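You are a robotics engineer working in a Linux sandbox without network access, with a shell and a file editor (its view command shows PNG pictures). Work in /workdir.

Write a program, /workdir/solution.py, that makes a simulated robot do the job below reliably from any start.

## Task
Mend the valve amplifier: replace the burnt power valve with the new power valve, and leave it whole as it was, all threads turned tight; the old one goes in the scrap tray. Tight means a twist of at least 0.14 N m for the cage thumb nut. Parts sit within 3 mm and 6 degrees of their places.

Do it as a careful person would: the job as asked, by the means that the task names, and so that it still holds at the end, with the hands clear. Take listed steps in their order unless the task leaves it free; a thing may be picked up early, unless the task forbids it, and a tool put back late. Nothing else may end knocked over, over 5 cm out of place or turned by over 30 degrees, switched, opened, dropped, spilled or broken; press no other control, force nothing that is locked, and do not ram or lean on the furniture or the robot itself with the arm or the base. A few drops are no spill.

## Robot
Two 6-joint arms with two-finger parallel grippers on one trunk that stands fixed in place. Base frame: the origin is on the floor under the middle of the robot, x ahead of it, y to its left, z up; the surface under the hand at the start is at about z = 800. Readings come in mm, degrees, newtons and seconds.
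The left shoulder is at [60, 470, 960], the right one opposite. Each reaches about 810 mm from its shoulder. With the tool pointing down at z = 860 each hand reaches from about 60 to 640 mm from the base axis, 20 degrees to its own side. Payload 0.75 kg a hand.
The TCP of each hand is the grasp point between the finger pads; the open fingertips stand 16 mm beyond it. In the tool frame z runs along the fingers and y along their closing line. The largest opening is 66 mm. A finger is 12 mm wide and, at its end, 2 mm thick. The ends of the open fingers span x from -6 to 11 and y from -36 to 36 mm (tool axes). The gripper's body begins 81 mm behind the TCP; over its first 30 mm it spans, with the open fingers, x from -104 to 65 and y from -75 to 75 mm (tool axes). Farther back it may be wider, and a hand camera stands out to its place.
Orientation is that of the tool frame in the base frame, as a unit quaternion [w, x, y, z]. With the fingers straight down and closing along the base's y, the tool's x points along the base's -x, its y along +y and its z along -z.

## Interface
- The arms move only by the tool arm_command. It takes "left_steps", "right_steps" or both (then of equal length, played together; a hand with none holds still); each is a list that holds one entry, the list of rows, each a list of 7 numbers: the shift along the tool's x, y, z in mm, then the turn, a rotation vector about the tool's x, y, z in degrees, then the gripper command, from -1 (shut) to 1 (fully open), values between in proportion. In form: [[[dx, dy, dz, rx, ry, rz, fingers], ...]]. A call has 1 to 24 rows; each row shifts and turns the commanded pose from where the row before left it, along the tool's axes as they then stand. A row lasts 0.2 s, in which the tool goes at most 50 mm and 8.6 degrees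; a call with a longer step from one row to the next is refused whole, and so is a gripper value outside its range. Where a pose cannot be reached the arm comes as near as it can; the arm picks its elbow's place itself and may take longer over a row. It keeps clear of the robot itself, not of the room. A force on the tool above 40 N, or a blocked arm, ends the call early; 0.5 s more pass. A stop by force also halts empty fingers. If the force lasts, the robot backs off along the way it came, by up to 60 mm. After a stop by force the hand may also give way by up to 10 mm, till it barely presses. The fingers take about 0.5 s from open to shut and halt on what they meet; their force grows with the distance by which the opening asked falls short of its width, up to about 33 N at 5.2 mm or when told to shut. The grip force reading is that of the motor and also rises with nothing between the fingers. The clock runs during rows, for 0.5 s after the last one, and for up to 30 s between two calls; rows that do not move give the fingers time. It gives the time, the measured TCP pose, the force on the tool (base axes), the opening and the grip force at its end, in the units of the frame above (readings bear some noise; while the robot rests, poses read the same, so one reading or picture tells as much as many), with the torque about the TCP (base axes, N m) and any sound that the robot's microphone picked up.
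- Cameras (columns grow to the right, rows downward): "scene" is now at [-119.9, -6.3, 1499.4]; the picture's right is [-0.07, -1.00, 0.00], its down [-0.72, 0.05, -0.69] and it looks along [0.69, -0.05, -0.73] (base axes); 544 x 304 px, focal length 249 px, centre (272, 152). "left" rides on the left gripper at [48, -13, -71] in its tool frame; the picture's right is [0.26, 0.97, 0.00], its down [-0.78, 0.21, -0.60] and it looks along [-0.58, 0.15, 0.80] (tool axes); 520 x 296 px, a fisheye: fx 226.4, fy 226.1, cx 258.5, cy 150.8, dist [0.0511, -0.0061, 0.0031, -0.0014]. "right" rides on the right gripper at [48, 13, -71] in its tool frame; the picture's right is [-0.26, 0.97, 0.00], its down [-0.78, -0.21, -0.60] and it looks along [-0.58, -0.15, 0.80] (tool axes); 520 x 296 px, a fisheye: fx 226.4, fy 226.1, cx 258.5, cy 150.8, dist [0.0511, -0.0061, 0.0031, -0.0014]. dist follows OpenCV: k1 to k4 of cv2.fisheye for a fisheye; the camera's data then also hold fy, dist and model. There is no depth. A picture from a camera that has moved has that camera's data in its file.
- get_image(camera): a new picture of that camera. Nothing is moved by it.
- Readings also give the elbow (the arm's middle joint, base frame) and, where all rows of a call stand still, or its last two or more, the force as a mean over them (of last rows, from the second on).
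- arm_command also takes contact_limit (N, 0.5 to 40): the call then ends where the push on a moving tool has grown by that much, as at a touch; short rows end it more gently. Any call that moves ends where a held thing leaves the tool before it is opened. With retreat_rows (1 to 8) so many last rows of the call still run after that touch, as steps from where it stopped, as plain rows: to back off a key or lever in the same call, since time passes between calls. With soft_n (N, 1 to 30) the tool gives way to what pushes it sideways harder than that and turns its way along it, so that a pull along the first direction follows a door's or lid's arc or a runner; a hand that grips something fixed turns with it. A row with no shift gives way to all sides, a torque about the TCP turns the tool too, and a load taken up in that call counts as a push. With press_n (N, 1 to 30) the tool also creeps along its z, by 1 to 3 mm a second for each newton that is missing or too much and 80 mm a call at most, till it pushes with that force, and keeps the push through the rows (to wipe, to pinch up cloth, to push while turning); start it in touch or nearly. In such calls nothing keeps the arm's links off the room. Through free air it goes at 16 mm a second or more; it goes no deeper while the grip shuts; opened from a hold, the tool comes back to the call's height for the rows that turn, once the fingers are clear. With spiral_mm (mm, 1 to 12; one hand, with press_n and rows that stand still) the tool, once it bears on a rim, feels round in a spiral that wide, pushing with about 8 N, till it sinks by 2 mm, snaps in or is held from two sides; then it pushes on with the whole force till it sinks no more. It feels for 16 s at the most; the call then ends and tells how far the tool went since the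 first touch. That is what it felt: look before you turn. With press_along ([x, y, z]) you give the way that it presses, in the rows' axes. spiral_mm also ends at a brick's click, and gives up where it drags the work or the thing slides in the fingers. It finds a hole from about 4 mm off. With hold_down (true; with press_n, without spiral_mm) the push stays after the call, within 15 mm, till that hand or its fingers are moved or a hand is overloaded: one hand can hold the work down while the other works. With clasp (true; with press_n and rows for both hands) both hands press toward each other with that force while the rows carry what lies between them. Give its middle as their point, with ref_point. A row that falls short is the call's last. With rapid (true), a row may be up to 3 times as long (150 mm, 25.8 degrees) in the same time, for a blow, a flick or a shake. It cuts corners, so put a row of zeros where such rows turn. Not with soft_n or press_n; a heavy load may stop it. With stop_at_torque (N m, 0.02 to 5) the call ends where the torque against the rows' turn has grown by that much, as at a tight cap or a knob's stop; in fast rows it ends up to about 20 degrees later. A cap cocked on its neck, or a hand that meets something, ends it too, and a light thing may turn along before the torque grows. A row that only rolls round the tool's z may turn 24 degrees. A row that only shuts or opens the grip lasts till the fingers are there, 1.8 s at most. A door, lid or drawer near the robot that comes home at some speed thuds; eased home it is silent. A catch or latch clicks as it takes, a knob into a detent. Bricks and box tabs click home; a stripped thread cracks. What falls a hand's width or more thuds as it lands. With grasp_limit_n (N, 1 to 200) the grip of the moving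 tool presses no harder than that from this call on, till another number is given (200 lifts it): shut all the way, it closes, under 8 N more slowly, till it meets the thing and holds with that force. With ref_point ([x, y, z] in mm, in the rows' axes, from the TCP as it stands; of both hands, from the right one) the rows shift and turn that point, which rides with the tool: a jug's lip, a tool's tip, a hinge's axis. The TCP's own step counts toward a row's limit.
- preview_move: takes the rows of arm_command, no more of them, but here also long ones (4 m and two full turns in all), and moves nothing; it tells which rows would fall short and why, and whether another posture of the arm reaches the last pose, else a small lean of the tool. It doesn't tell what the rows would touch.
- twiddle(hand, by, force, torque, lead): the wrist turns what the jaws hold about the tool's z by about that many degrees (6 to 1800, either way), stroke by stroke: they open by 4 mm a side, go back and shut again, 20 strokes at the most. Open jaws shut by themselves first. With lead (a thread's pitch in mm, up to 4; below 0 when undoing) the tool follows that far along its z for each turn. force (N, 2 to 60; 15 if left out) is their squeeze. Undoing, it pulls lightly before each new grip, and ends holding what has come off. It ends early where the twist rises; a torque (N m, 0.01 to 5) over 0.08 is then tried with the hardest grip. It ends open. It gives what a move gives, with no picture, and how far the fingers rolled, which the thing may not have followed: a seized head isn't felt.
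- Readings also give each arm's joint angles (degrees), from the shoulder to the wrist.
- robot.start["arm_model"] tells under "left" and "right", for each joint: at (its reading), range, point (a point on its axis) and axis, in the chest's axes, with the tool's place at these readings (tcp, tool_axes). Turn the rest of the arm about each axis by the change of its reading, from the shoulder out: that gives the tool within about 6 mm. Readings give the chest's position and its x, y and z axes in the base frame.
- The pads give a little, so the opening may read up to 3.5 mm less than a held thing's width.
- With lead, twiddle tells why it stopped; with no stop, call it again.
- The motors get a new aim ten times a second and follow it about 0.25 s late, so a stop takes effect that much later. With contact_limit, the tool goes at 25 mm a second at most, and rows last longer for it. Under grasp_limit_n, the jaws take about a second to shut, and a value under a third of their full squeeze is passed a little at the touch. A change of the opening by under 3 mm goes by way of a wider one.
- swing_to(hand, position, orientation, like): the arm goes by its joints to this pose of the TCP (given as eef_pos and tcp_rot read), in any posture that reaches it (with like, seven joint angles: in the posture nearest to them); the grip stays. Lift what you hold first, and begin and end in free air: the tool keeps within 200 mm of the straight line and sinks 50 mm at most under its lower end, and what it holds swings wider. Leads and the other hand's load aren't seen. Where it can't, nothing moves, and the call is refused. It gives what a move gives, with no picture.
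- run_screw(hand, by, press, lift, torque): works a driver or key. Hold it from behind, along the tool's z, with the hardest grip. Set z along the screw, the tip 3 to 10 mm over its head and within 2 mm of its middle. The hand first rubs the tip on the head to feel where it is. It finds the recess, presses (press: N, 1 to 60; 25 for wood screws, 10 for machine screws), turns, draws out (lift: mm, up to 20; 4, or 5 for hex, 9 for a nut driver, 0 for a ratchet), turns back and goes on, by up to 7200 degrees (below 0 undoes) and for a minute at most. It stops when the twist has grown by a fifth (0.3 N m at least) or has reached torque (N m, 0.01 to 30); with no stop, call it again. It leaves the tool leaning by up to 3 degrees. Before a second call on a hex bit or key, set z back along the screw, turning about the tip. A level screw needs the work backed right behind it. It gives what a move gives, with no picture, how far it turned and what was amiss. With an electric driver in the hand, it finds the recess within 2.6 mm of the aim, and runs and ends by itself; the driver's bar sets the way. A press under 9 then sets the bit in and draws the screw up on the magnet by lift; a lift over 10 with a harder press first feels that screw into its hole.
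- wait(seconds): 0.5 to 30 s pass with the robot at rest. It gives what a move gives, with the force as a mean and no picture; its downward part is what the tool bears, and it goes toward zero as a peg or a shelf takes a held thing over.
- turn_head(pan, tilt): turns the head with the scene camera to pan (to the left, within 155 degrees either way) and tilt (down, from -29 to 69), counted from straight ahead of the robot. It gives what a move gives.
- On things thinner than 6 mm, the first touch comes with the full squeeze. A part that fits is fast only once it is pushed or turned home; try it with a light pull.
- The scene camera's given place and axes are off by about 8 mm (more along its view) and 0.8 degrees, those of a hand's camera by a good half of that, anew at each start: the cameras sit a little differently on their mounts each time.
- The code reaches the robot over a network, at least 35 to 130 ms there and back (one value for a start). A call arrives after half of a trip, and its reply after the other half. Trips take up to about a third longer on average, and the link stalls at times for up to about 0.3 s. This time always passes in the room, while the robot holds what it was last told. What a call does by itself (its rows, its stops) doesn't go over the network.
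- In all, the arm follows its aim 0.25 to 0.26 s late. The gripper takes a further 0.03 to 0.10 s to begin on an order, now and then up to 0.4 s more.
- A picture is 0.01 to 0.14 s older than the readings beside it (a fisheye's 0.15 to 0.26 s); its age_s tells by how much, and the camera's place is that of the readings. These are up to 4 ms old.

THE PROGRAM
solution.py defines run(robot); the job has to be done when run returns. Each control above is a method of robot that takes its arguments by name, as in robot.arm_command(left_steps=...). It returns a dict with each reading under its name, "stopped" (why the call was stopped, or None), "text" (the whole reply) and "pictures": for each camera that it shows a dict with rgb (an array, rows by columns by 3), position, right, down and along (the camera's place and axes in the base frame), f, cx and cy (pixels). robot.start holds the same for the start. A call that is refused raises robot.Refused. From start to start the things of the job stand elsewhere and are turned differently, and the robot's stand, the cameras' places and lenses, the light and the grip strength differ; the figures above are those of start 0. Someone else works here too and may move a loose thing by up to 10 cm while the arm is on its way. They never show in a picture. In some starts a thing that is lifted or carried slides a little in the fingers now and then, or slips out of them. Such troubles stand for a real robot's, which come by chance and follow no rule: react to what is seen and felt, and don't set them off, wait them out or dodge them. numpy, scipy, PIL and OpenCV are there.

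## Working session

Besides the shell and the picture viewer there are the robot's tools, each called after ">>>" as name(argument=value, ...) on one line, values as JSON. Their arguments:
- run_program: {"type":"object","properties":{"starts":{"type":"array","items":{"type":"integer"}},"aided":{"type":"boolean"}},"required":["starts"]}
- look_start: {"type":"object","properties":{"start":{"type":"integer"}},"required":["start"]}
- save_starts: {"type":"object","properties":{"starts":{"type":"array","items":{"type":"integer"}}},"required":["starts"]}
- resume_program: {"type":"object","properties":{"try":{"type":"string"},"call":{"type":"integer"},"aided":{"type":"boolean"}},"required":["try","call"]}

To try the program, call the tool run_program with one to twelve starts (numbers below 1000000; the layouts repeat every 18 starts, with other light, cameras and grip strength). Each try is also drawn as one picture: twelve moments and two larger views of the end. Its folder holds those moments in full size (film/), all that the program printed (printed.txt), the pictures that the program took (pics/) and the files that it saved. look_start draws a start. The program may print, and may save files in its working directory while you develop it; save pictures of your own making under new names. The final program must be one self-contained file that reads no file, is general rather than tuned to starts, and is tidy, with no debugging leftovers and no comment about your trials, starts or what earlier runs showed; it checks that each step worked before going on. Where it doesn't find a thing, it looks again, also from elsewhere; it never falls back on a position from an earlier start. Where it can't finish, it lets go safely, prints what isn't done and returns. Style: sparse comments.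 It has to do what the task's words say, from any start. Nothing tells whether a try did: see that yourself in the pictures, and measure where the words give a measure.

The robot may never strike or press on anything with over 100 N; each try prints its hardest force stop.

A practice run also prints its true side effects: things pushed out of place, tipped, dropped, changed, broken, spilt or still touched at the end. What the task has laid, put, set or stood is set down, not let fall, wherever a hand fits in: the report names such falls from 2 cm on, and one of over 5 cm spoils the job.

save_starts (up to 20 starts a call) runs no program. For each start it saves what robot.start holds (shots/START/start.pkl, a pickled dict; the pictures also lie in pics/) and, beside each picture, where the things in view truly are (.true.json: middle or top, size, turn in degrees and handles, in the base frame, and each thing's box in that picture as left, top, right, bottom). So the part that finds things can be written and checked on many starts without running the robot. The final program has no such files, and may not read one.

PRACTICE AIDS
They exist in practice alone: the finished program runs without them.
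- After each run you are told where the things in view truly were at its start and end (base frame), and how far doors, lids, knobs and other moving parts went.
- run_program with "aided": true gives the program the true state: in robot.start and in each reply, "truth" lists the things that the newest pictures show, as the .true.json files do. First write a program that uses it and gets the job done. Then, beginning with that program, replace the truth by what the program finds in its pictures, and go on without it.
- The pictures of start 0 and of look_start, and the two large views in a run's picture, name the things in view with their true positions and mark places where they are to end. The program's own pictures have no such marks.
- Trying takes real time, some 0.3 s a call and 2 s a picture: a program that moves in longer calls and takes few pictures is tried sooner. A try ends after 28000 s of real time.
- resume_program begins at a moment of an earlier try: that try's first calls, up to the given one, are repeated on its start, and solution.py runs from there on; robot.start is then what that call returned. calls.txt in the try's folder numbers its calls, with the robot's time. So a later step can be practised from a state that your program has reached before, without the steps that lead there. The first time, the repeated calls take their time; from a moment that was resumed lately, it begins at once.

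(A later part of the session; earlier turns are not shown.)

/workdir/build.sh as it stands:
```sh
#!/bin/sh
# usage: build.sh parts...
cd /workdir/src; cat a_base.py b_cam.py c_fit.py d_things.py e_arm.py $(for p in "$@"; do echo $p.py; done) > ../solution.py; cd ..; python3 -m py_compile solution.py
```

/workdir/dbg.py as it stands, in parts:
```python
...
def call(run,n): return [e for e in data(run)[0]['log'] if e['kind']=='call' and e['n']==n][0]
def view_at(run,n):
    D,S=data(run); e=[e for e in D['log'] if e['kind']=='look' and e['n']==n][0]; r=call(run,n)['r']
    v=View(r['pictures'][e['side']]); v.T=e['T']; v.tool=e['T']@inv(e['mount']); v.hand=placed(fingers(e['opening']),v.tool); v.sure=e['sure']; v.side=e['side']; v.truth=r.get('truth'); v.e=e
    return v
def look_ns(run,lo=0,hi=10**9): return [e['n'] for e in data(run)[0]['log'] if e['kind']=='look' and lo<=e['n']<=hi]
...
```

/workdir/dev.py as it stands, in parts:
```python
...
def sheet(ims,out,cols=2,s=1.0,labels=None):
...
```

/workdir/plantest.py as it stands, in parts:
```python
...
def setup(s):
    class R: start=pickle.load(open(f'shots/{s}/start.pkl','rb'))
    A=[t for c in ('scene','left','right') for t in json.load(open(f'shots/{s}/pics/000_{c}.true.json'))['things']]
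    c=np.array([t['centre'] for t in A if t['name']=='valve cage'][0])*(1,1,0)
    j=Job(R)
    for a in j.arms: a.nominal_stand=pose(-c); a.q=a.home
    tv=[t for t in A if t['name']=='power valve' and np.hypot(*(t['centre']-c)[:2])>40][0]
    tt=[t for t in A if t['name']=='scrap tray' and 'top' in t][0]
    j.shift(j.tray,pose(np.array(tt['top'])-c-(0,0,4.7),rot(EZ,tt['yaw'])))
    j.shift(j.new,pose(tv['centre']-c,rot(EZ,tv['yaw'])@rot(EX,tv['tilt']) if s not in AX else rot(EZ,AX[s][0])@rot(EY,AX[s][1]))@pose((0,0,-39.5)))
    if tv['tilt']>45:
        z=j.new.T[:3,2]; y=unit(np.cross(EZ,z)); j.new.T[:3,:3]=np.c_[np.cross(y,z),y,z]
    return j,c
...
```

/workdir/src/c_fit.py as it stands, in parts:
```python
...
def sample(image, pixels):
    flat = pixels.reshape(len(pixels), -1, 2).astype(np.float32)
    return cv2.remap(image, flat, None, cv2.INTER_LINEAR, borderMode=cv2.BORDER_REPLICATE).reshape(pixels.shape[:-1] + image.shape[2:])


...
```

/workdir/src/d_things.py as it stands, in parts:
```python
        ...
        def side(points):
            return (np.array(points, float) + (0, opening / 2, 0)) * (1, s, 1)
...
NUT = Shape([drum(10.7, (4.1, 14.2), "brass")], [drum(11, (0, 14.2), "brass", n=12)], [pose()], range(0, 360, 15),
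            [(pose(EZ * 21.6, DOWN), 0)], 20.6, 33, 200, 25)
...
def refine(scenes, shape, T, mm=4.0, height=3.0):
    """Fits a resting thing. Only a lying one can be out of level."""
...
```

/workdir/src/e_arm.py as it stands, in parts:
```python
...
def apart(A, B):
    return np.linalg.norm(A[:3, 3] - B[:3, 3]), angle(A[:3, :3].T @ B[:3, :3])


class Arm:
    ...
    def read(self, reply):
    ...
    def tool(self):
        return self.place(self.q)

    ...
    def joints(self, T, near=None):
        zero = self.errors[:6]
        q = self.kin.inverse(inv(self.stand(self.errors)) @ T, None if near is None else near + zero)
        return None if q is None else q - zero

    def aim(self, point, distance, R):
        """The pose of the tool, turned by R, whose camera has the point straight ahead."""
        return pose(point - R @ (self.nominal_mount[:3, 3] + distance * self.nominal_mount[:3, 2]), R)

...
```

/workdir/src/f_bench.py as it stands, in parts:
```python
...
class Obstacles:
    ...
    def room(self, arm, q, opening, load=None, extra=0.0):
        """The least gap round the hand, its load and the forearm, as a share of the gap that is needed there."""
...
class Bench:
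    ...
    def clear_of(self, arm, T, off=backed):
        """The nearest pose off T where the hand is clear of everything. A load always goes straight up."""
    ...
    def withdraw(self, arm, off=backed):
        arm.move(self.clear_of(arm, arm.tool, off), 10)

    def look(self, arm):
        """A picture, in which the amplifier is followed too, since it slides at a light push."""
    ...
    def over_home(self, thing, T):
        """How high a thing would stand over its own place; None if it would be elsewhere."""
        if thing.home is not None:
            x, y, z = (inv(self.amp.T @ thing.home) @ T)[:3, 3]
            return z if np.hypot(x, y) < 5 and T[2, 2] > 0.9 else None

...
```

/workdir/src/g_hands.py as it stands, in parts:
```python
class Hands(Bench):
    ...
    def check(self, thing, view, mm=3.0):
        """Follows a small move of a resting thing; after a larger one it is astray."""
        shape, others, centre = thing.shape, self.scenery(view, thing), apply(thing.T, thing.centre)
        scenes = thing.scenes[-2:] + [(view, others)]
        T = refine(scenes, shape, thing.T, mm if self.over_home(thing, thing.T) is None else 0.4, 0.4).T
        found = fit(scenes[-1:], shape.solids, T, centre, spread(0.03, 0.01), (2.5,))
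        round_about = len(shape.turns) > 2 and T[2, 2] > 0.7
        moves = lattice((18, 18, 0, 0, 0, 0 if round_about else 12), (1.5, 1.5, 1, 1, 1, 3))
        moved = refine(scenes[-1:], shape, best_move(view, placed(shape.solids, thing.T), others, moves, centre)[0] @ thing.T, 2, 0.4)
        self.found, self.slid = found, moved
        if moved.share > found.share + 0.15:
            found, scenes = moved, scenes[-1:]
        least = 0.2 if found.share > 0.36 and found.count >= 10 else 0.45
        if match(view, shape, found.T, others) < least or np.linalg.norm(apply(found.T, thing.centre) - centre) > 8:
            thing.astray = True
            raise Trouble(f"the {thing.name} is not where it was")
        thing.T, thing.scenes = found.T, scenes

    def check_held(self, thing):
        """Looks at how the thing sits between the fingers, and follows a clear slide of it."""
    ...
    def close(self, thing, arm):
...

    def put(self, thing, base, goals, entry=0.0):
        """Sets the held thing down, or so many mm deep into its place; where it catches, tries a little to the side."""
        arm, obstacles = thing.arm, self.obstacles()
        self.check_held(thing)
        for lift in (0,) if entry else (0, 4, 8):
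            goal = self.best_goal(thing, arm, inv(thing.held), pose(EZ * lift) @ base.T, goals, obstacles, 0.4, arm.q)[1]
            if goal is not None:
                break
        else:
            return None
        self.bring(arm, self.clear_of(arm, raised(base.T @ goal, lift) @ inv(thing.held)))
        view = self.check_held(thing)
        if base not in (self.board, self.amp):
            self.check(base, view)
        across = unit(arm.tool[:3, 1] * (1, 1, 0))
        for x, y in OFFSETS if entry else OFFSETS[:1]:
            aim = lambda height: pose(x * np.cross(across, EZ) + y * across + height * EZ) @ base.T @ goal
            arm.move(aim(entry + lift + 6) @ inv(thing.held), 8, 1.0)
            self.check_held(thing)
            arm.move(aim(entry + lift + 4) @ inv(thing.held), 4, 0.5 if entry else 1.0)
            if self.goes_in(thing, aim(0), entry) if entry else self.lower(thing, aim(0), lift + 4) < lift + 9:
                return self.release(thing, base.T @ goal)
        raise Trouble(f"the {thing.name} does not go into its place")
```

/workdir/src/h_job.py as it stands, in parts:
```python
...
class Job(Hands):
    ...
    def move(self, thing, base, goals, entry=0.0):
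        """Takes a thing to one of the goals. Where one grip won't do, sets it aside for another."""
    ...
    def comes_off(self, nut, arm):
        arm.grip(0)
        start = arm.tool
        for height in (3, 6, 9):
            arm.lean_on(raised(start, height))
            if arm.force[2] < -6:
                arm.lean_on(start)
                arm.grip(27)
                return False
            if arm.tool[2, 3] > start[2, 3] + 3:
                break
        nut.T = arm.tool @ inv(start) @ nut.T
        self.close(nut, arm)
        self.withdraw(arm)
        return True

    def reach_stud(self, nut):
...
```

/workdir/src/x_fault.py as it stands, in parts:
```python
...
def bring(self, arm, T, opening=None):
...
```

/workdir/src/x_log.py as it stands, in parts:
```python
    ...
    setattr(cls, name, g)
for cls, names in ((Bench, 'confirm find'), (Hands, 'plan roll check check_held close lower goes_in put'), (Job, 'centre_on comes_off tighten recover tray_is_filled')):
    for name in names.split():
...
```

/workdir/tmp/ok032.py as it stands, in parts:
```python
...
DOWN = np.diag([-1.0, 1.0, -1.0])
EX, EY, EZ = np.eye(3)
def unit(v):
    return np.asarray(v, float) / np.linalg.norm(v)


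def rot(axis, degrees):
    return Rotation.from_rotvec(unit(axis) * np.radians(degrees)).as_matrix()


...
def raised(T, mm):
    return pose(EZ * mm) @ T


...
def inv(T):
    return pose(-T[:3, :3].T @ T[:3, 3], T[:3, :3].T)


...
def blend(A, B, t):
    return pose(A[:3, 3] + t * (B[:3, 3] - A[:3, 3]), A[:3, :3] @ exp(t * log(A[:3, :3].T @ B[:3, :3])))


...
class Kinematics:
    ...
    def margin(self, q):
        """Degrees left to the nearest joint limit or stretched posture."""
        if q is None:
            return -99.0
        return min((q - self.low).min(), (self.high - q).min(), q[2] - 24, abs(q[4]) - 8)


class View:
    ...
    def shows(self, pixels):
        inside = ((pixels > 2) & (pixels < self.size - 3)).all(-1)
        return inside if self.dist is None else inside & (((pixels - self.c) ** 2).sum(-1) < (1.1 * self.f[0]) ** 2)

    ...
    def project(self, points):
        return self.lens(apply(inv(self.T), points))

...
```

```bash
cd /workdir; cp -r src old/src_045b 2>/dev/null; python3 - <<'E'
import re
p='src/g_hands.py'; s=open(p).read()
s=s.replace("""        scenes = thing.scenes[-2:] + [(view, others)]
        T = refine(scenes, shape, thing.T, mm if self.over_home(thing, thing.T) is None else 0.4, 0.4).T
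""","""        scenes, loose = thing.scenes[-2:] + [(view, others)], self.over_home(thing, thing.T) is None
        T = refine(scenes, shape, thing.T, mm if loose else 0.4, 0.4).T
""")
s=s.replace("""        least = 0.2 if found.share > 0.36 and found.count >= 10 else 0.45
""","""        least = 0.45 if loose and (found.share < 0.36 or found.count < 10) else 0.2
""")
s=s.replace("""            if arm.tool[2, 3] > start[2, 3] + 3:
                return self.withdraw(arm)
""","""            if arm.tool[2, 3] > start[2, 3] + 3:
                return
""")
s=s.replace('''    def put(self, thing, base, goals, entry=0.0):
        """Sets the held thing down, or so many mm deep into its place; where it catches, tries a little to the side."""
        arm, obstacles = thing.arm, self.obstacles()
        self.check_held(thing)
''','''    def carry(self, arm, T, above):
        """Brings the load over T. A short way is gone slowly and low, so that nothing can fall far."""
        obstacles, load, top = self.obstacles(), self.load(arm), max(arm.tool[2, 3] + 3, T[2, 3] + above)
        A, B = (raised(P, top - P[2, 3]) for P in (arm.tool, T))
        way = (arm.joints(blend(A, B, t)) for t in np.linspace(0, 1, 9))
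        if (np.array(apart(A, B)) < (80, 30)).all() and all(arm.kin.margin(q) > 0 and obstacles.room(arm, q, arm.opening, load) > 0.6 for q in way):
            arm.move(A, 8)
            arm.move(B, 8)
        else:
            self.withdraw(arm)
            self.bring(arm, self.clear_of(arm, T))

    def put(self, thing, base, goals, entry=0.0):
        """Sets the held thing down, or so many mm deep into its place; where it catches, tries a little to the side."""
        arm, obstacles = thing.arm, self.obstacles()
        if thing.shape is not NUT:
            self.withdraw(arm)
        self.check_held(thing)
''')
s=s.replace("""        self.bring(arm, self.clear_of(arm, raised(base.T @ goal, lift) @ inv(thing.held)))
""","""        self.carry(arm, raised(base.T @ goal, lift) @ inv(thing.held), entry + 8)
""")
open(p,'w').write(s)
p='src/h_job.py'; s=open(p).read()
s=s.replace("""        self.close(nut, arm)
        self.withdraw(arm)
        return True
""","""        self.close(nut, arm)
        return True
""")
open(p,'w').write(s)
E
grep -n "withdraw" src/[fgh]_*.py
```

```text
src/f_bench.py:123:    def withdraw(self, arm, off=backed):
src/g_hands.py:142:        self.withdraw(arm, raised)
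src/g_hands.py:191:            self.withdraw(arm)
src/g_hands.py:198:            self.withdraw(arm)
src/h_job.py:73:        self.withdraw(arm)
src/h_job.py:177:                return self.withdraw(arm)
src/h_job.py:231:            self.withdraw(self.move(self.old, self.tray, [goal for T in lying for goal in turned(T)]))
src/h_job.py:252:                self.withdraw(arm)
```

```bash
cd /workdir; python3 - <<'E'
p='src/g_hands.py'; s=open(p).read()
a=s.index("    def carry(self"); b=s.index("    def put(self")
s=s[:a]+'''    def hop(self, arm, T):
        """Brings a nut over T slowly and low, so that it can't fall far. Where that won't do, lifts it clear."""
        obstacles, load, top = self.obstacles(), self.load(arm), max(arm.tool[2, 3] + 3, T[2, 3] + 8)
        A, B = (raised(P, top - P[2, 3]) for P in (arm.tool, T))
        way = (arm.joints(blend(A, B, t)) for t in np.linspace(0, 1, 9))
        short = (np.array(apart(A, B)) < (80, 30)).all()
        if not short or any(arm.kin.margin(q) < 0 or obstacles.room(arm, q, arm.opening, load) < 0.6 for q in way):
            self.withdraw(arm)
            return False
        arm.move(A, 8)
        arm.move(B, 8)
        return True

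'''+s[b:]
s=s.replace("""        self.carry(arm, raised(base.T @ goal, lift) @ inv(thing.held), entry + 8)
""","""        T = raised(base.T @ goal, lift) @ inv(thing.held)
        if thing.shape is not NUT or not self.hop(arm, T):
            self.bring(arm, self.clear_of(arm, T))
""")
open(p,'w').write(s)
p='src/x_log.py'; s=open(p).read()
s=s.replace("'plan roll check check_held close lower goes_in put'","'plan roll check check_held close hop lower goes_in put'")
open(p,'w').write(s)
E
./build.sh f_bench g_hands h_job x_log; echo '["045_start677", 528]' > resume.json
```

```text
(no output)
```

>>> resume_program(try="045_start677", call=528)

```text
start 677: the program ran to its end; ended at 1463 s after 116 calls; force stops 0; side effects: none; picture: runs/046_start677/film.png
truly, at the start (base frame, mm): valve cage middle [355.0, 80.0, 900.0], turned -90.0 degrees; power valve middle [355.0, 107.0, 895.0], turned -90.0 degrees; power valve middle [267.0, 84.0, 823.0], turned -97.0 degrees; cage thumb nut middle [355.0, 168.0, 864.0], turned -90.0 degrees; cage thumb nut middle [355.0, -8.0, 864.0], turned -90.0 degrees; burnt power valve middle [355.0, 53.0, 895.0], turned -90.0 degrees; scrap tray top [320.0, -120.0, 813.0], turned -90.0 degrees; scrap tray middle [320.0, -120.0, 821.0], turned -90.0 degrees; valve amplifier middle [375.0, 80.0, 854.0], turned -90.0 degrees; pick punch lever middle [553.0, -250.0, 880.0], turned to -0.0 degrees (shut 0.0, open 10.0); amplifier service board middle [360.0, 80.0, 812.0], turned -90.0 degrees; plastic card middle [540.0, -140.0, 801.0], turned -89.0 degrees; guitar bridge middle [530.0, -25.0, 806.0], turned -90.0 degrees; brass slide middle [600.0, -25.0, 825.0], turned -90.0 degrees; plastic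 card middle [605.0, -140.0, 801.0], turned -91.0 degrees; pickup bobbin middle [525.0, 90.0, 807.0], turned -87.0 degrees
truly, at the end (base frame, mm): valve cage middle [353.0, 80.0, 900.0], turned -91.0 degrees; power valve middle [353.0, 106.0, 895.0], turned -91.0 degrees; power valve middle [351.0, 52.0, 895.0], turned -170.0 degrees; cage thumb nut middle [354.0, 167.0, 864.0], turned -20.0 degrees; cage thumb nut middle [350.0, -8.0, 864.0], turned -50.0 degrees; burnt power valve middle [325.0, -118.0, 828.0], turned -178.0 degrees; scrap tray top [320.0, -120.0, 813.0], turned -90.0 degrees; amplifier leaflet middle [363.0, 613.0, 933.0], turned -88.0 degrees; scrap tray middle [320.0, -120.0, 821.0], turned -90.0 degrees; valve amplifier middle [372.0, 79.0, 854.0], turned -91.0 degrees; pick punch lever middle [553.0, -250.0, 880.0], turned to -0.0 degrees (shut 0.0, open 10.0); jack plug middle [518.0, 390.0, 807.0], turned -90.0 degrees; jack plug middle [518.0, 350.0, 807.0], turned -90.0 degrees
truly, parts that move: pick punch lever turns from 0 (shut) to 10 (open) degrees: -0 at the start, -0 to -0 on the way, -0 at the end; cell tester test button slides from 0 (shut) to 3 (open) mm: -0 at the start, -0 to -0 on the way, -0 at the end
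```

```bash
cd /workdir; export OMP_NUM_THREADS=1; sed 's/  */ /g' runs/046_start677/notes.txt | cut -c1-200 | head -40; echo '["045_start629", 332, 10]' > resume.json; grep '==' runs/045_start629/notes.txt | head
```

```text
== [528] t=0 step 11 screw a thumb nut on tight
 [528] plan(thumb nut amplifier) -> (left T[ 0. 0. 21.6]/[ 0. 180. 0.] T[ 34.23 86.12 852.7 ]/[ 0. 0. -90.7] 1.00) T=T[ 34.23 86.12 852.7 ]/[ 0. 0. -90.7]
 [533] look left 103 0.82 tool [ 32.01 85.37 916.56] amp T[-3.42 -0.53 0. ]/[ 0. 0. -0.9]
 [533] check(thumb nut ) -> None T=T[ 35.1 85.67 852.71]/[ 0. 0. -90.9] fit 27 0.9 slid 0.87 [0.04 0. ]
 [537] look left 109 0.84 tool [ 34.8 85.77 878.59] amp T[-3.23 -0.57 0. ]/[ 0. 0. -1.1]
 [537] check(thumb nut 1.50) -> None T=T[ 35.24 85.63 852.72]/[ 0. 0. -91.1] fit 38 0.93 slid 0.93 [0.19 0. ]
 [542] close(thumb nut left) -> None held=T[-0.01 0. 21.83]/[ 0.1 179.9 0.2] F [ 0.3 -0.2 -0.5] o 20.3
 [544] look left 106 0.82 tool [ 35.95 85.61 884.76] amp T[-3.11 -0.55 0. ]/[ 0. 0. -1.2]
 [544] check_held(thumb nut) -> held=T[-0.03 -0.03 21.79]/[ 0.1 179.9 0.2] F [-0.1 1. -2.7] o 20.3 fit 34 0.92 slid 0.89 [1.32 0.05]
 [546] hop(left) -> True
 [547] look left 83 0.99 tool [ -1.25 85.05 891.06] amp T[-3.28 -0.63 0. ]/[ 0. 0. -1.2]
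 [547] check_held(thumb nut) -> held=T[-0.05 -0.06 21.75]/[ 0.1 179.9 0.2] F [ 2.1 -2.5 0.1] o 20.3 fit 30 0.81 slid 0.84 [0.85 0.17]
 [549] look left 82 1.0 tool [ -1.55 87.16 889.76] amp T[-3.24 -0.49 0. ]/[ 0. 0. -1.2]
 [549] check_held(thumb nut) -> held=T[-0.05 -0.08 21.72]/[ 0.1 179.9 0.2] F [ 0.5 0.1 -0.8] o 20.3 fit 32 0.86 slid 0.84 [0.96 0.02]
 [552] lower(thumb nut 4) -> 0.36 held=T[-0.05 -0.08 21.72]/[ 0.1 179.9 0.2] F [ 0.2 -0.5 10.3] o 20.3
 [553] put(thumb nut amplifier 0.00) -> left T=T[ -1.4 87.49 861.1 ]/[ -0. -0. -91.2]
 [554] look left 79 0.96 tool [ -1.51 87.82 881.77] amp T[-3.15 -0.38 0. ]/[ 0. 0. -1.2]
 [556] centre_on(thumb nut left 4.40) -> 5.22 T=T[ -1.15 87.77 861.92]/[ -0. -0. -91.2]
 [563] look left 83 1.0 tool [ -0.97 87.26 884.07] amp T[-3.09 -0.38 0. ]/[ 0. 0. -1.2]
 [566] centre_on(thumb nut left 4.32) -> 4.47 T=T[ -1.17 87.68 861.17]/[ 0. -0. -91.2]
 [573] look left 82 1.0 tool [ -1.07 87.89 882.85] amp T[-3.17 -0.24 0. ]/[ 0. 0. -1.2]
 [574] centre_on(thumb nut left 3.57) -> 3.10 T=T[ -1.34 87.89 859.8 ]/[ 0. -0. -91.2]
 [581] look left 82 1.0 tool [ -1.06 87.63 881.49] amp T[-3.19 -0.31 0. ]/[ 0. 0. -1.2]
 [582] centre_on(thumb nut left 2.20) -> 2.28 T=T[ -1.42 87.7 858.98]/[ 0. -0. -91.2]
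 [589] look left 82 1.0 tool [ -1.03 87.91 880.73] amp T[-3.26 -0.33 0. ]/[ 0. 0. -1.1]
 [591] centre_on(thumb nut left 1.38) -> 1.76 T=T[ -1.5 87.73 858.46]/[ -0. -0. -91.1]
 [601] tighten(left) -> False
 [608] look left 82 1.0 tool [ -0.97 86.82 881.95] amp T[-3.1 -0.53 0. ]/[ 0. 0. -1.2]
 [610] centre_on(thumb nut left 0.86) -> 0.89 T=T[ -1.13 87.5 857.59]/[ -0. 0. -91.2]
 [620] tighten(left) -> False
 [624] look left 84 1.0 tool [ -0.46 87.35 879.86] amp T[-3.05 -0.36 0. ]/[ 0. 0. -1.2]
 [625] centre_on(thumb nut left 0.53) -> 0.45 T=T[ -1.12 87.8 857.15]/[ -0. -0. -91.2]
 [634] tighten(left) -> True
 [635] look left 82 0.99 tool [ -0.77 88.1 879.66] amp T[-2.96 -0.34 0. ]/[ 0. 0. -1.2]
 [640] centre_on(thumb nut left 0) -> 0.46 T=T[ -0.88 87.75 857.16]/[ -0. 0. -91.2]
 [643] recover() -> None
calls 644 cpu 2.744704765 clock 1463.1
== [0] t=0 step 0 find the amplifier
== [56] t=148 step 1 find the scrap tray
== [62] t=161 step 2 find the new valve
== [68] t=175 step 3 take a thumb nut off
== [153] t=411 step 4 take a thumb nut off
== [232] t=626 step 5 lift the cage off
== [260] t=680 step 6 tell which valve is burnt
== [262] t=686 step 7 put the burnt valve in the tray
== [293] t=754 step 8 fit the new valve
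== [298] t=773 step 8 fit the new valve
```

>>> resume_program(try="045_start629", call=332)

```text
start 629: the program ran to its end; ended at 928 s after 45 calls; force stops 0; side effects: none; picture: runs/047_start629/film.png
truly, at the start (base frame, mm): valve cage middle [355.0, -20.0, 900.0], turned -90.0 degrees; power valve middle [355.0, 7.0, 895.0], turned -90.0 degrees; power valve middle [460.0, -193.0, 824.0], turned -19.0 degrees; cage thumb nut middle [355.0, 68.0, 864.0], turned -90.0 degrees; cage thumb nut middle [355.0, -108.0, 864.0], turned -90.0 degrees; burnt power valve middle [355.0, -47.0, 895.0], turned -90.0 degrees; scrap tray top [321.0, -205.0, 813.0], turned 97.0 degrees; valve amplifier middle [375.0, -20.0, 854.0], turned -90.0 degrees; amplifier service board middle [360.0, -20.0, 812.0], turned -90.0 degrees; scrap tray middle [321.0, -205.0, 821.0], turned 97.0 degrees; pickup bobbin middle [525.0, -10.0, 807.0], turned -87.0 degrees; cell tester middle [550.0, 130.0, 814.0], turned -90.0 degrees; pick punch lever middle [553.0, -350.0, 880.0], turned to -0.0 degrees (shut 0.0, open 10.0); guitar bridge middle [530.0, -125.0, 806.0], turned -90.0 degrees; plastic card middle [540.0, -240.0, 801.0], turned -89.0 degrees; pickup bobbin middle [575.0, -10.0, 807.0], turned -88.0 degrees
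truly, at the end (base frame, mm): valve cage middle [355.0, -18.0, 900.0], turned -90.0 degrees; power valve middle [356.0, 8.0, 895.0], turned -90.0 degrees; power valve middle [356.0, -46.0, 895.0], turned 110.0 degrees; cage thumb nut middle [393.0, 68.0, 860.0], turned -77.0 degrees; cage thumb nut middle [392.0, -107.0, 860.0], turned 75.0 degrees; burnt power valve middle [322.0, -201.0, 828.0], turned -172.0 degrees; scrap tray top [321.0, -205.0, 813.0], turned 97.0 degrees; amplifier leaflet middle [355.0, 493.0, 933.0], turned -90.0 degrees; scrap tray middle [321.0, -205.0, 821.0], turned 97.0 degrees; pick punch lever middle [553.0, -350.0, 880.0], turned to -0.0 degrees (shut 0.0, open 10.0)
truly, parts that move: pick punch lever turns from 0 (shut) to 10 (open) degrees: -0 at the start, -0 to -0 on the way, -0 at the end; top spares drawers spares drawer slides from 0 (shut) to 328 (open) mm: 0 at the start, 0 to 0 on the way, 0 at the end; cell tester test button slides from 0 (shut) to 3 (open) mm: -0 at the start, -0 to -0 on the way, -0 at the end
```

```bash
cd /workdir; rm -f resume.json; export OMP_NUM_THREADS=1; sed 's/  */ /g' runs/047_start629/notes.txt | cut -c1-200 | tail -5; grep -n "step [678]" runs/045_start720/notes.txt; awk '/step 6/{f=1} /step 9/{f=0} f' runs/045_start720/notes.txt | grep look | cut -c1-80; grep -n "def sheet" -A14 dev.py
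```

```text
 [372] put(cage amplifier 9.20) -> right T=T[ 0.44 0.45 852.7 ]/[ 0. 0. -0.2]
 [374] look right 48 0.67 tool [ 0.78 -12.97 975.56] amp T[0.47 0.49 0. ]/[ 0. 0. -0.2]
 [374] check(cage ) -> None T=T[ 0.02 1.18 852.7 ]/[-0. -0. -0.1] fit 155 0.45 slid 0.44 [0.08 0.02]
 [376] recover() -> None
calls 377 cpu 7.318420048 clock 927.8
98:== [282] t=701 step 6 tell which valve is burnt
100:== [284] t=705 step 7 put the burnt valve in the tray
123:== [329] t=810 step 8 fit the new valve
  [284] look left 132 0.86 tool [-70.89  33.89 998.46] amp T[-0.5  -0.11  0.  ]/
  [286] look left 69 0.75 tool [ -64.84 -157.12  906.86] amp T[-0.44 -0.13  0.  
  [292] look right 49 0.86 tool [-42.14 -39.12 920.82] amp T[-0.45 -0.05  0.  ]/
  [300] look right 42 0.75 tool [ -9.73 -30.38 912.71] amp T[-0.4   0.03  0.  ]/
  [311] look right 27 0.66 tool [ -6.01 -31.29 933.99] amp T[-0.49 -0.13  0.  ]/
  [314] look right 0 0.0 tool [   3.76 -238.1   847.95] amp T[-0.49 -0.13  0.  ]
  [319] look right 0 0.0 tool [   5.12 -236.77  837.93] amp T[-0.49 -0.13  0.  ]
  [329] look right 59 0.95 tool [ -79.15 -172.81  911.72] amp T[-0.35 -0.13  0. 
  [332] look right 0 0.0 tool [  94.77 -217.62  890.53] amp T[-0.35 -0.13  0.  ]
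  [338] look right 0 0.0 tool [ 129.47 -222.31  859.97] amp T[-0.35 -0.13  0.  ]
  [346] look right 0 0.0 tool [ 132.53 -224.61  866.59] amp T[-0.35 -0.13  0.  ]
  [348] look right 42 0.66 tool [ -3.25 -28.29 937.69] amp T[-0.34 -0.12  0.  ]/
  [352] look right 44 0.69 tool [ -2.96 -27.84 928.24] amp T[-0.5  -0.17  0.  ]/
  [370] look right 46 0.73 tool [-40.8  -38.7  940.42] amp T[-0.53 -0.02  0.  ]/
8:def sheet(ims,out,cols=2,s=1.0,labels=None):
9-    ims=[cv2.resize(i,None,fx=s,fy=s,interpolation=cv2.INTER_CUBIC) if s!=1 else i.copy() for i in ims]
10-    h,w=max(i.shape[0] for i in ims),max(i.shape[1] for i in ims)
11-    W=np.zeros((h*((len(ims)+cols-1)//cols),w*cols,3),np.uint8)
12-    for k,i in enumerate(ims):
13-        i=np.ascontiguousarray(i if i.ndim==3 else np.dstack([i]*3))
14-        cv2.putText(i,str(labels[k] if labels else k),(3,14),0,0.45,(0,255,255),1)
15-        W[(k//cols)*h:(k//cols)*h+i.shape[0],(k%cols)*w:(k%cols)*w+i.shape[1]]=i
16-    Image.fromarray(W).save('/workdir/tmp/'+out)
17-def grid(im,s,box=None,step=20,gamma=1.0):
18-    l,t,r,b=box or (0,0,im.shape[1],im.shape[0])
19-    im=(255*(np.asarray(im,float)/255)**gamma).astype(np.uint8)
20-    o=cv2.resize(im[t:b,l:r],None,fx=s,fy=s,interpolation=cv2.INTER_CUBIC)
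21-    for x in range(-(-l//step)*step,r,step):
22-        cv2.putText(o,str(x),(int((x-l+.5)*s)-10,o.shape[0]-4),0,0.35,(0,255,255),1)
```

```bash
cd /workdir; export OMP_NUM_THREADS=1; python3 - <<'E'
from dbg import *
r='045_start720'
ims=[call(r,n)['r']['pictures']['right']['rgb'] for n in (292,338,352,370)]
sheet(ims,'a.png',2,1.5,[292,338,352,370])
E
```

```text
(no output)
```

View /workdir/tmp/a.png

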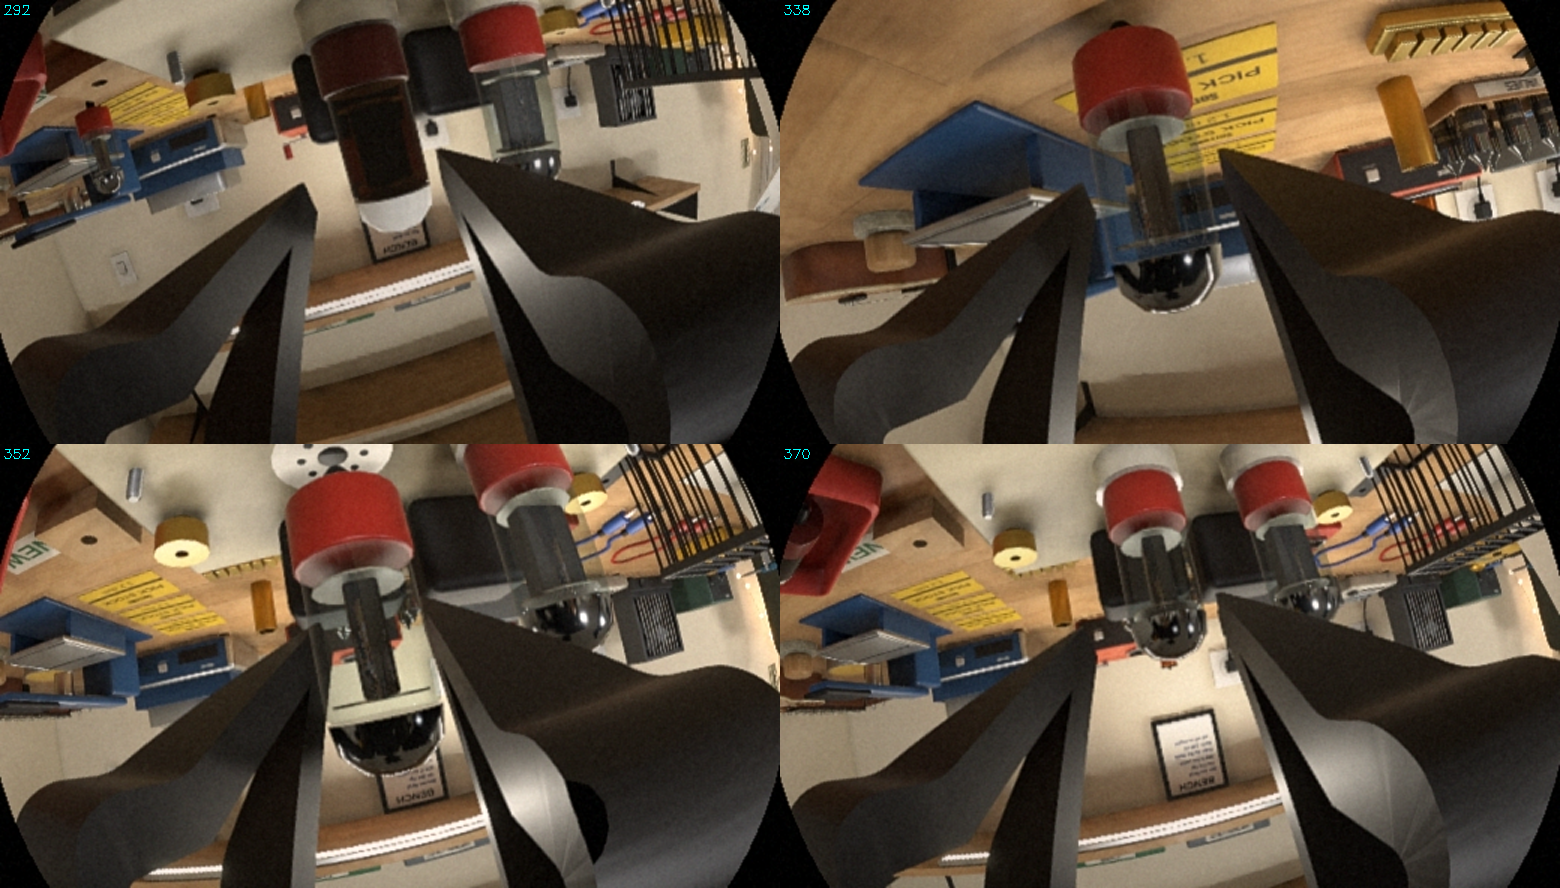

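```bash
cd /workdir; ls runs/045_start720 runs/045_start720/film | head -40; cat runs/045_start720/printed.txt | head; ls shots/0; python3 -c "
import json,glob
for f in sorted(glob.glob('shots/0/pics/*true.json'))[:1]:
    d=json.load(open(f)); 
    for t in (d['things'] if isinstance(d,dict) else d): print(t)
" | cut -c1-330
```

```text
runs/045_start720:
calls.txt
film
film.png
log.pkl
notes.txt
pics
printed.txt
solution.py
state.pkl

runs/045_start720/film:
00_0s.png
01_33s.png
02_94s.png
03_147s.png
04_211s.png
05_354s.png
06_490s.png
07_777s.png
08_909s.png
09_1069s.png
10_1327s.png
11_1510s.png
pics
start.pkl
{'name': 'valve cage', 'centre': [355.0, 80.0, 900.0], 'size': [200.0, 52.0, 94.0], 'yaw': -90.0, 'tilt': 0, 'foot_top_z': [853.0, 947.0], 'box': [91, 33, 266, 136]}
{'name': 'power valve', 'centre': [355.0, 107.0, 895.0], 'size': [30.0, 30.0, 79.0], 'yaw': -90.0, 'tilt': 0, 'foot_top_z': [855.0, 934.0], 'box': [176, 61, 215, 107]}
{'name': 'power valve', 'centre': [490.0, -143.0, 839.0], 'size': [30.0, 30.0, 79.0], 'yaw': 159.0, 'tilt': 0, 'foot_top_z': [800.0, 879.0]}
{'name': 'cage thumb nut', 'centre': [355.0, 168.0, 864.0], 'size': [22.0, 22.0, 14.0], 'yaw': -90.0, 'tilt': 0, 'foot_top_z': [857.0, 871.0], 'box': [245, 74, 263, 95]}
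{'name': 'cage thumb nut', 'centre': [355.0, -8.0, 864.0], 'size': [22.0, 22.0, 14.0], 'yaw': -90.0, 'tilt': 0, 'foot_top_z': [857.0, 871.0], 'box': [101, 50, 123, 73]}
{'name': 'burnt power valve', 'centre': [355.0, 53.0, 895.0], 'size': [30.0, 30.0, 79.0], 'yaw': -90.0, 'tilt': 0, 'foot_top_z': [855.0, 934.0], 'box': [121, 54, 169, 99]}
{'name': 'scrap tray', 'top': [352.0, -142.0, 813.0], 'size': [110.0, 80.0], 'yaw': 121.0}
{'name': 'valve amplifier', 'centre': [375.0, 80.0, 854.0], 'size': [210.0, 132.0, 90.0], 'yaw': -90.0, 'tilt': 0, 'foot_top_z': [809.0, 899.0], 'box': [93, 5, 278, 150]}
{'name': 'amplifier service board', 'centre': [360.0, 80.0, 812.0], 'size': [540.0, 220.0, 25.0], 'yaw': -90.0, 'tilt': 0, 'foot_top_z': [800.0, 825.0], 'box': [8, -57, 404, 154]}
{'name': 'scrap tray', 'centre': [352.0, -142.0, 821.0], 'size': [120.0, 90.0, 25.0], 'yaw': 121.0, 'tilt': 0, 'foot_top_z': [809.0, 834.0], 'box': [13, -13, 111, 95]}
{'name': 'pickup bobbin', 'centre': [525.0, 90.0, 807.0], 'size': [70.0, 18.0, 14.0], 'yaw': -87.0, 'tilt': 0, 'foot_top_z': [800.0, 814.0], 'box': [169, 148, 210, 165]}
{'name': 'cell tester', 'centre': [550.0, 230.0, 814.0], 'size': [85.0, 90.0, 28.0], 'yaw': -90.0, 'tilt': 0, 'foot_top_z': [800.0, 828.0], 'box': [238, 158, 293, 204]}
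{'name': 'pickup bobbin', 'centre': [575.0, 90.0, 807.0], 'size': [70.0, 18.0, 14.0], 'yaw': -88.0, 'tilt': 0, 'foot_top_z': [800.0, 814.0], 'box': [169, 170, 208, 186]}
{'name': 'guitar bridge', 'centre': [530.0, -25.0, 806.0], 'size': [70.0, 22.0, 13.0], 'yaw': -90.0, 'tilt': 0, 'foot_top_z': [800.0, 813.0]}
{'name': 'jack plug', 'centre': [518.0, 350.0, 807.0], 'size': [14.0, 14.0, 62.0], 'yaw': -90.0, 'tilt': 90, 'foot_top_z': [800.0, 814.0], 'box': [317, 178, 326, 195]}
{'name': 'pick punch lever', 'centre': [553.0, -250.0, 880.0], 'handles': [[495.0, -250.0, 890.0]], 'moves': 'turns', 'axis': [0.0, -1.0, 0.0], 'pivot': [645.0, -250.0, 878.0], 'now': -0.0, 'shut_open': [0.0, 10.0], 'box': [30, 187, 43, 199]}
```

View /workdir/runs/045_start720/film.png

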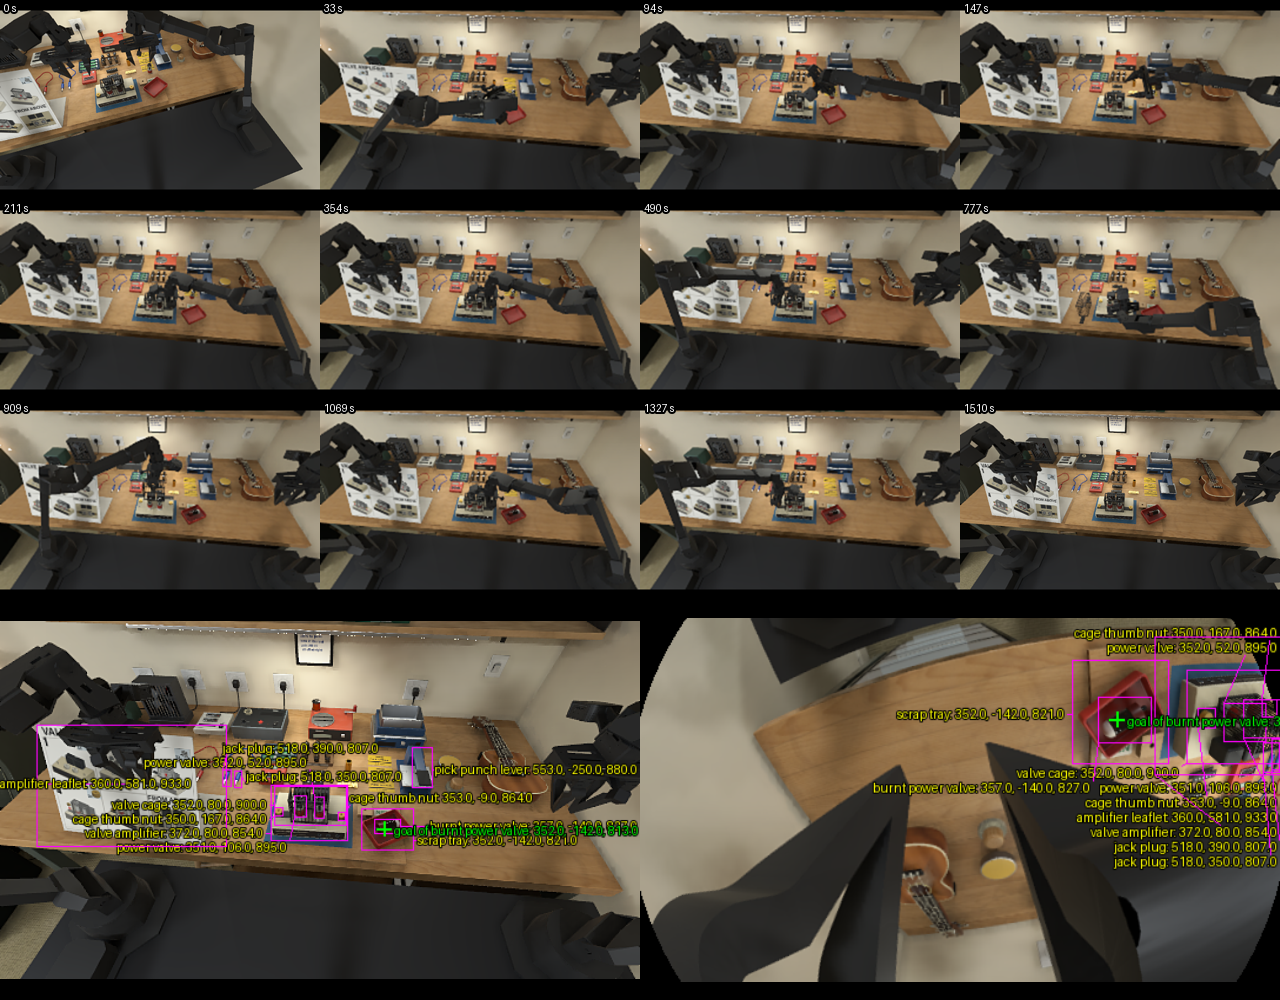

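```bash
cd /workdir; ls tmp | grep -i -E "leaf|sheet|read" ; ls pics | head -20; python3 - <<'E'
from PIL import Image
im=Image.open('runs/045_start720/film/05_354s.png'); print(im.size)
im=Image.open('runs/045_start720/film/08_909s.png'); print(im.size)
E
ls runs | head -30
```

```text
trueread.pkl
(640, 400)
(640, 400)
010_start0
011_start0
012_start0
013_start0
014_start0
015_start0
016_start1
016_start12
016_start13
016_start17
016_start4
016_start6
016_start8
016_start9
017_start0
017_start1
017_start6
018_start0
018_start17
018_start2
018_start3
020_start0
020_start1
020_start2
021_start0
022_start0
023_start0
024_start0
025_start0
026_start0
```

```bash
cd /workdir; export OMP_NUM_THREADS=1; python3 - <<'E'
from dbg import *
# rectify the leaflet from the best hand views
u,v_=np.meshgrid(np.linspace(0,1,900),np.linspace(0,1,640))
P=np.stack([85-180*v_,730-440*u,1062-258*v_],-1)
best=[]
for r in ('045_start720','045_start677','045_start552','045_start629'):
    for n in look_ns(r):
        try: v=view_at(r,n)
        except Exception: continue
        px=v.project(P[::40,::40]); ok=v.shows(px)
        if ok.mean()>0.5:
            a=np.linalg.norm(np.diff(px,axis=0),axis=-1)[:,:-1]*np.linalg.norm(np.diff(px,axis=1),axis=-1)[:-1]
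            best.append(((a*ok[:-1,:-1]).mean(),r,n))
best.sort(reverse=True); print(best[:8])
ims=[]
for _,r,n in best[:2]:
    v=view_at(r,n); ims.append(sample(v.rgb,v.project(P)).astype(np.uint8))
sheet(ims,'a.png',2)
E
```

```text
[(np.float64(49.52566863777862), '045_start629', 416), (np.float64(49.06821111421543), '045_start629', 494), (np.float64(35.21172954499497), '045_start677', 577), (np.float64(32.25020855683766), '045_start677', 572), (np.float64(23.593583378412497), '045_start629', 469), (np.float64(22.92043316328693), '045_start629', 391), (np.float64(21.984744978047132), '045_start677', 602), (np.float64(21.493596633149572), '045_start629', 262)]
```

View /workdir/tmp/a.png

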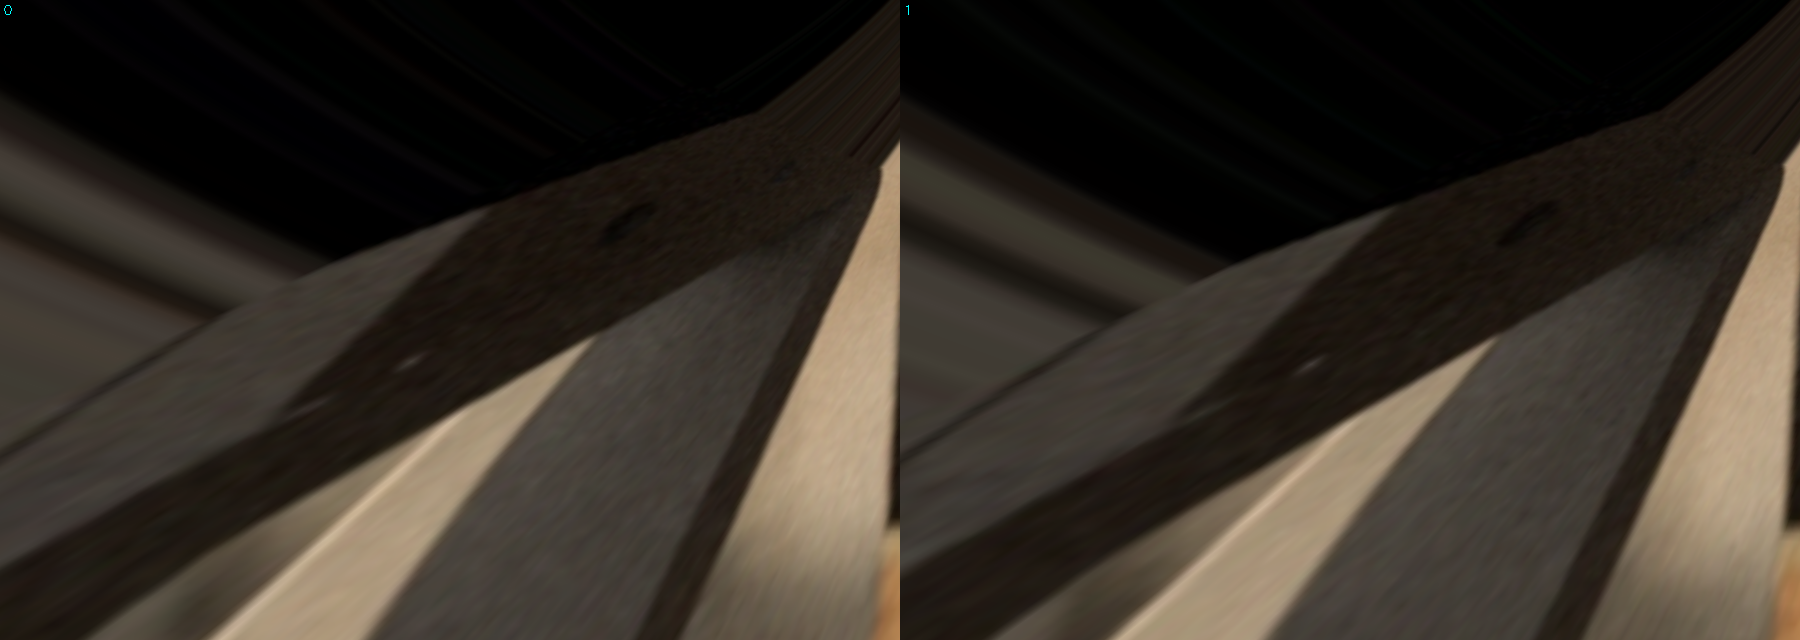

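```bash
cd /workdir; export OMP_NUM_THREADS=1; python3 - <<'E'
from dbg import *
import glob,json
b=[]
for f in glob.glob('shots/*/pics/*true.json'):
    d=json.load(open(f))
    for t in (d['things'] if isinstance(d,dict) else d):
        if 'leaflet' in t['name'] and 'box' in t:
            l,tp,r,bt=t['box']; l=max(l,0); tp=max(tp,0); r=min(r,520); bt=min(bt,296)
            b.append(((r-l)*(bt-tp),f,(l,tp,r,bt)))
b.sort(reverse=True)
ims=[]
for a,f,(l,t,r,bt) in b[:6]:
    print(a,f,(l,t,r,bt))
    ims.append(np.array(Image.open(f.replace('.true.json','.png')).convert('RGB')))
sheet(ims,'a.png',2,1.5)
E
```

```text
Traceback (most recent call last):
  File "<stdin>", line 15, in <module>
  File "/workdir/dev.py", line 10, in sheet
    h,w=max(i.shape[0] for i in ims),max(i.shape[1] for i in ims)
        ~~~^^^^^^^^^^^^^^^^^^^^^^^^^
ValueError: max() iterable argument is empty
```

View /workdir/tmp/a.png

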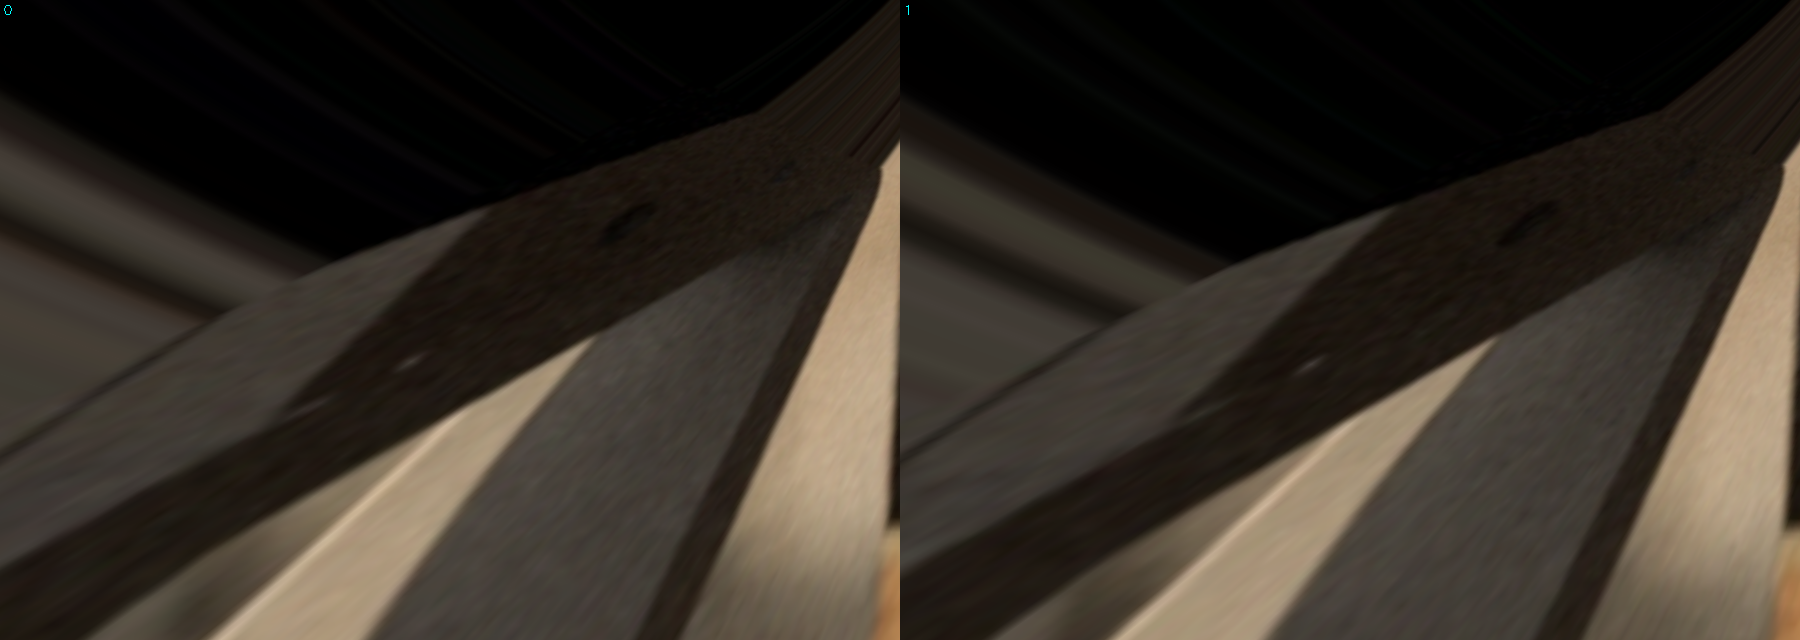

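```bash
cd /workdir; cat > src/x_read.py <<'E'


def _read(self):
    arm = self.arms[0]; obstacles = self.obstacles()
    n = unit((-258, 0, 180))
    for k, p in enumerate([(-5, 420, 930), (-5, 600, 930), (40, 510, 1000), (-50, 510, 870)]):
        best = []
        for yaw, tilt, roll in itertools.product(range(-60, 61, 10), range(-60, 91, 10), range(0, 360, 30)):
            R = rot(EZ, yaw) @ rot(EY, -tilt) @ rot(EZ, roll) @ DOWN
            along = R @ arm.nominal_mount[:3, 2]
            T = arm.aim(np.array(p, float), 230, R); q = arm.joints(T)
            if arm.kin.margin(q) > 3 and obstacles.room(arm, q, 66, None, 10) > 1: best.append((along @ n + np.abs(q - arm.q).sum() / 3000, T))
        if best:
            self.bring(arm, min(best, key=lambda b: b[0])[1]); self.look(arm)
Job.steps = lambda self: [("read", partial(_read, self))]
E
./build.sh f_bench g_hands h_job x_log x_read; echo '["045_start720", 56]' > resume.json; grep "step 1 " runs/045_start720/notes.txt
```

```text
== [58] t=147 step 1 find the scrap tray
```

```bash
cd /workdir; echo '["045_start720", 58]' > resume.json
```

```text
(no output)
```

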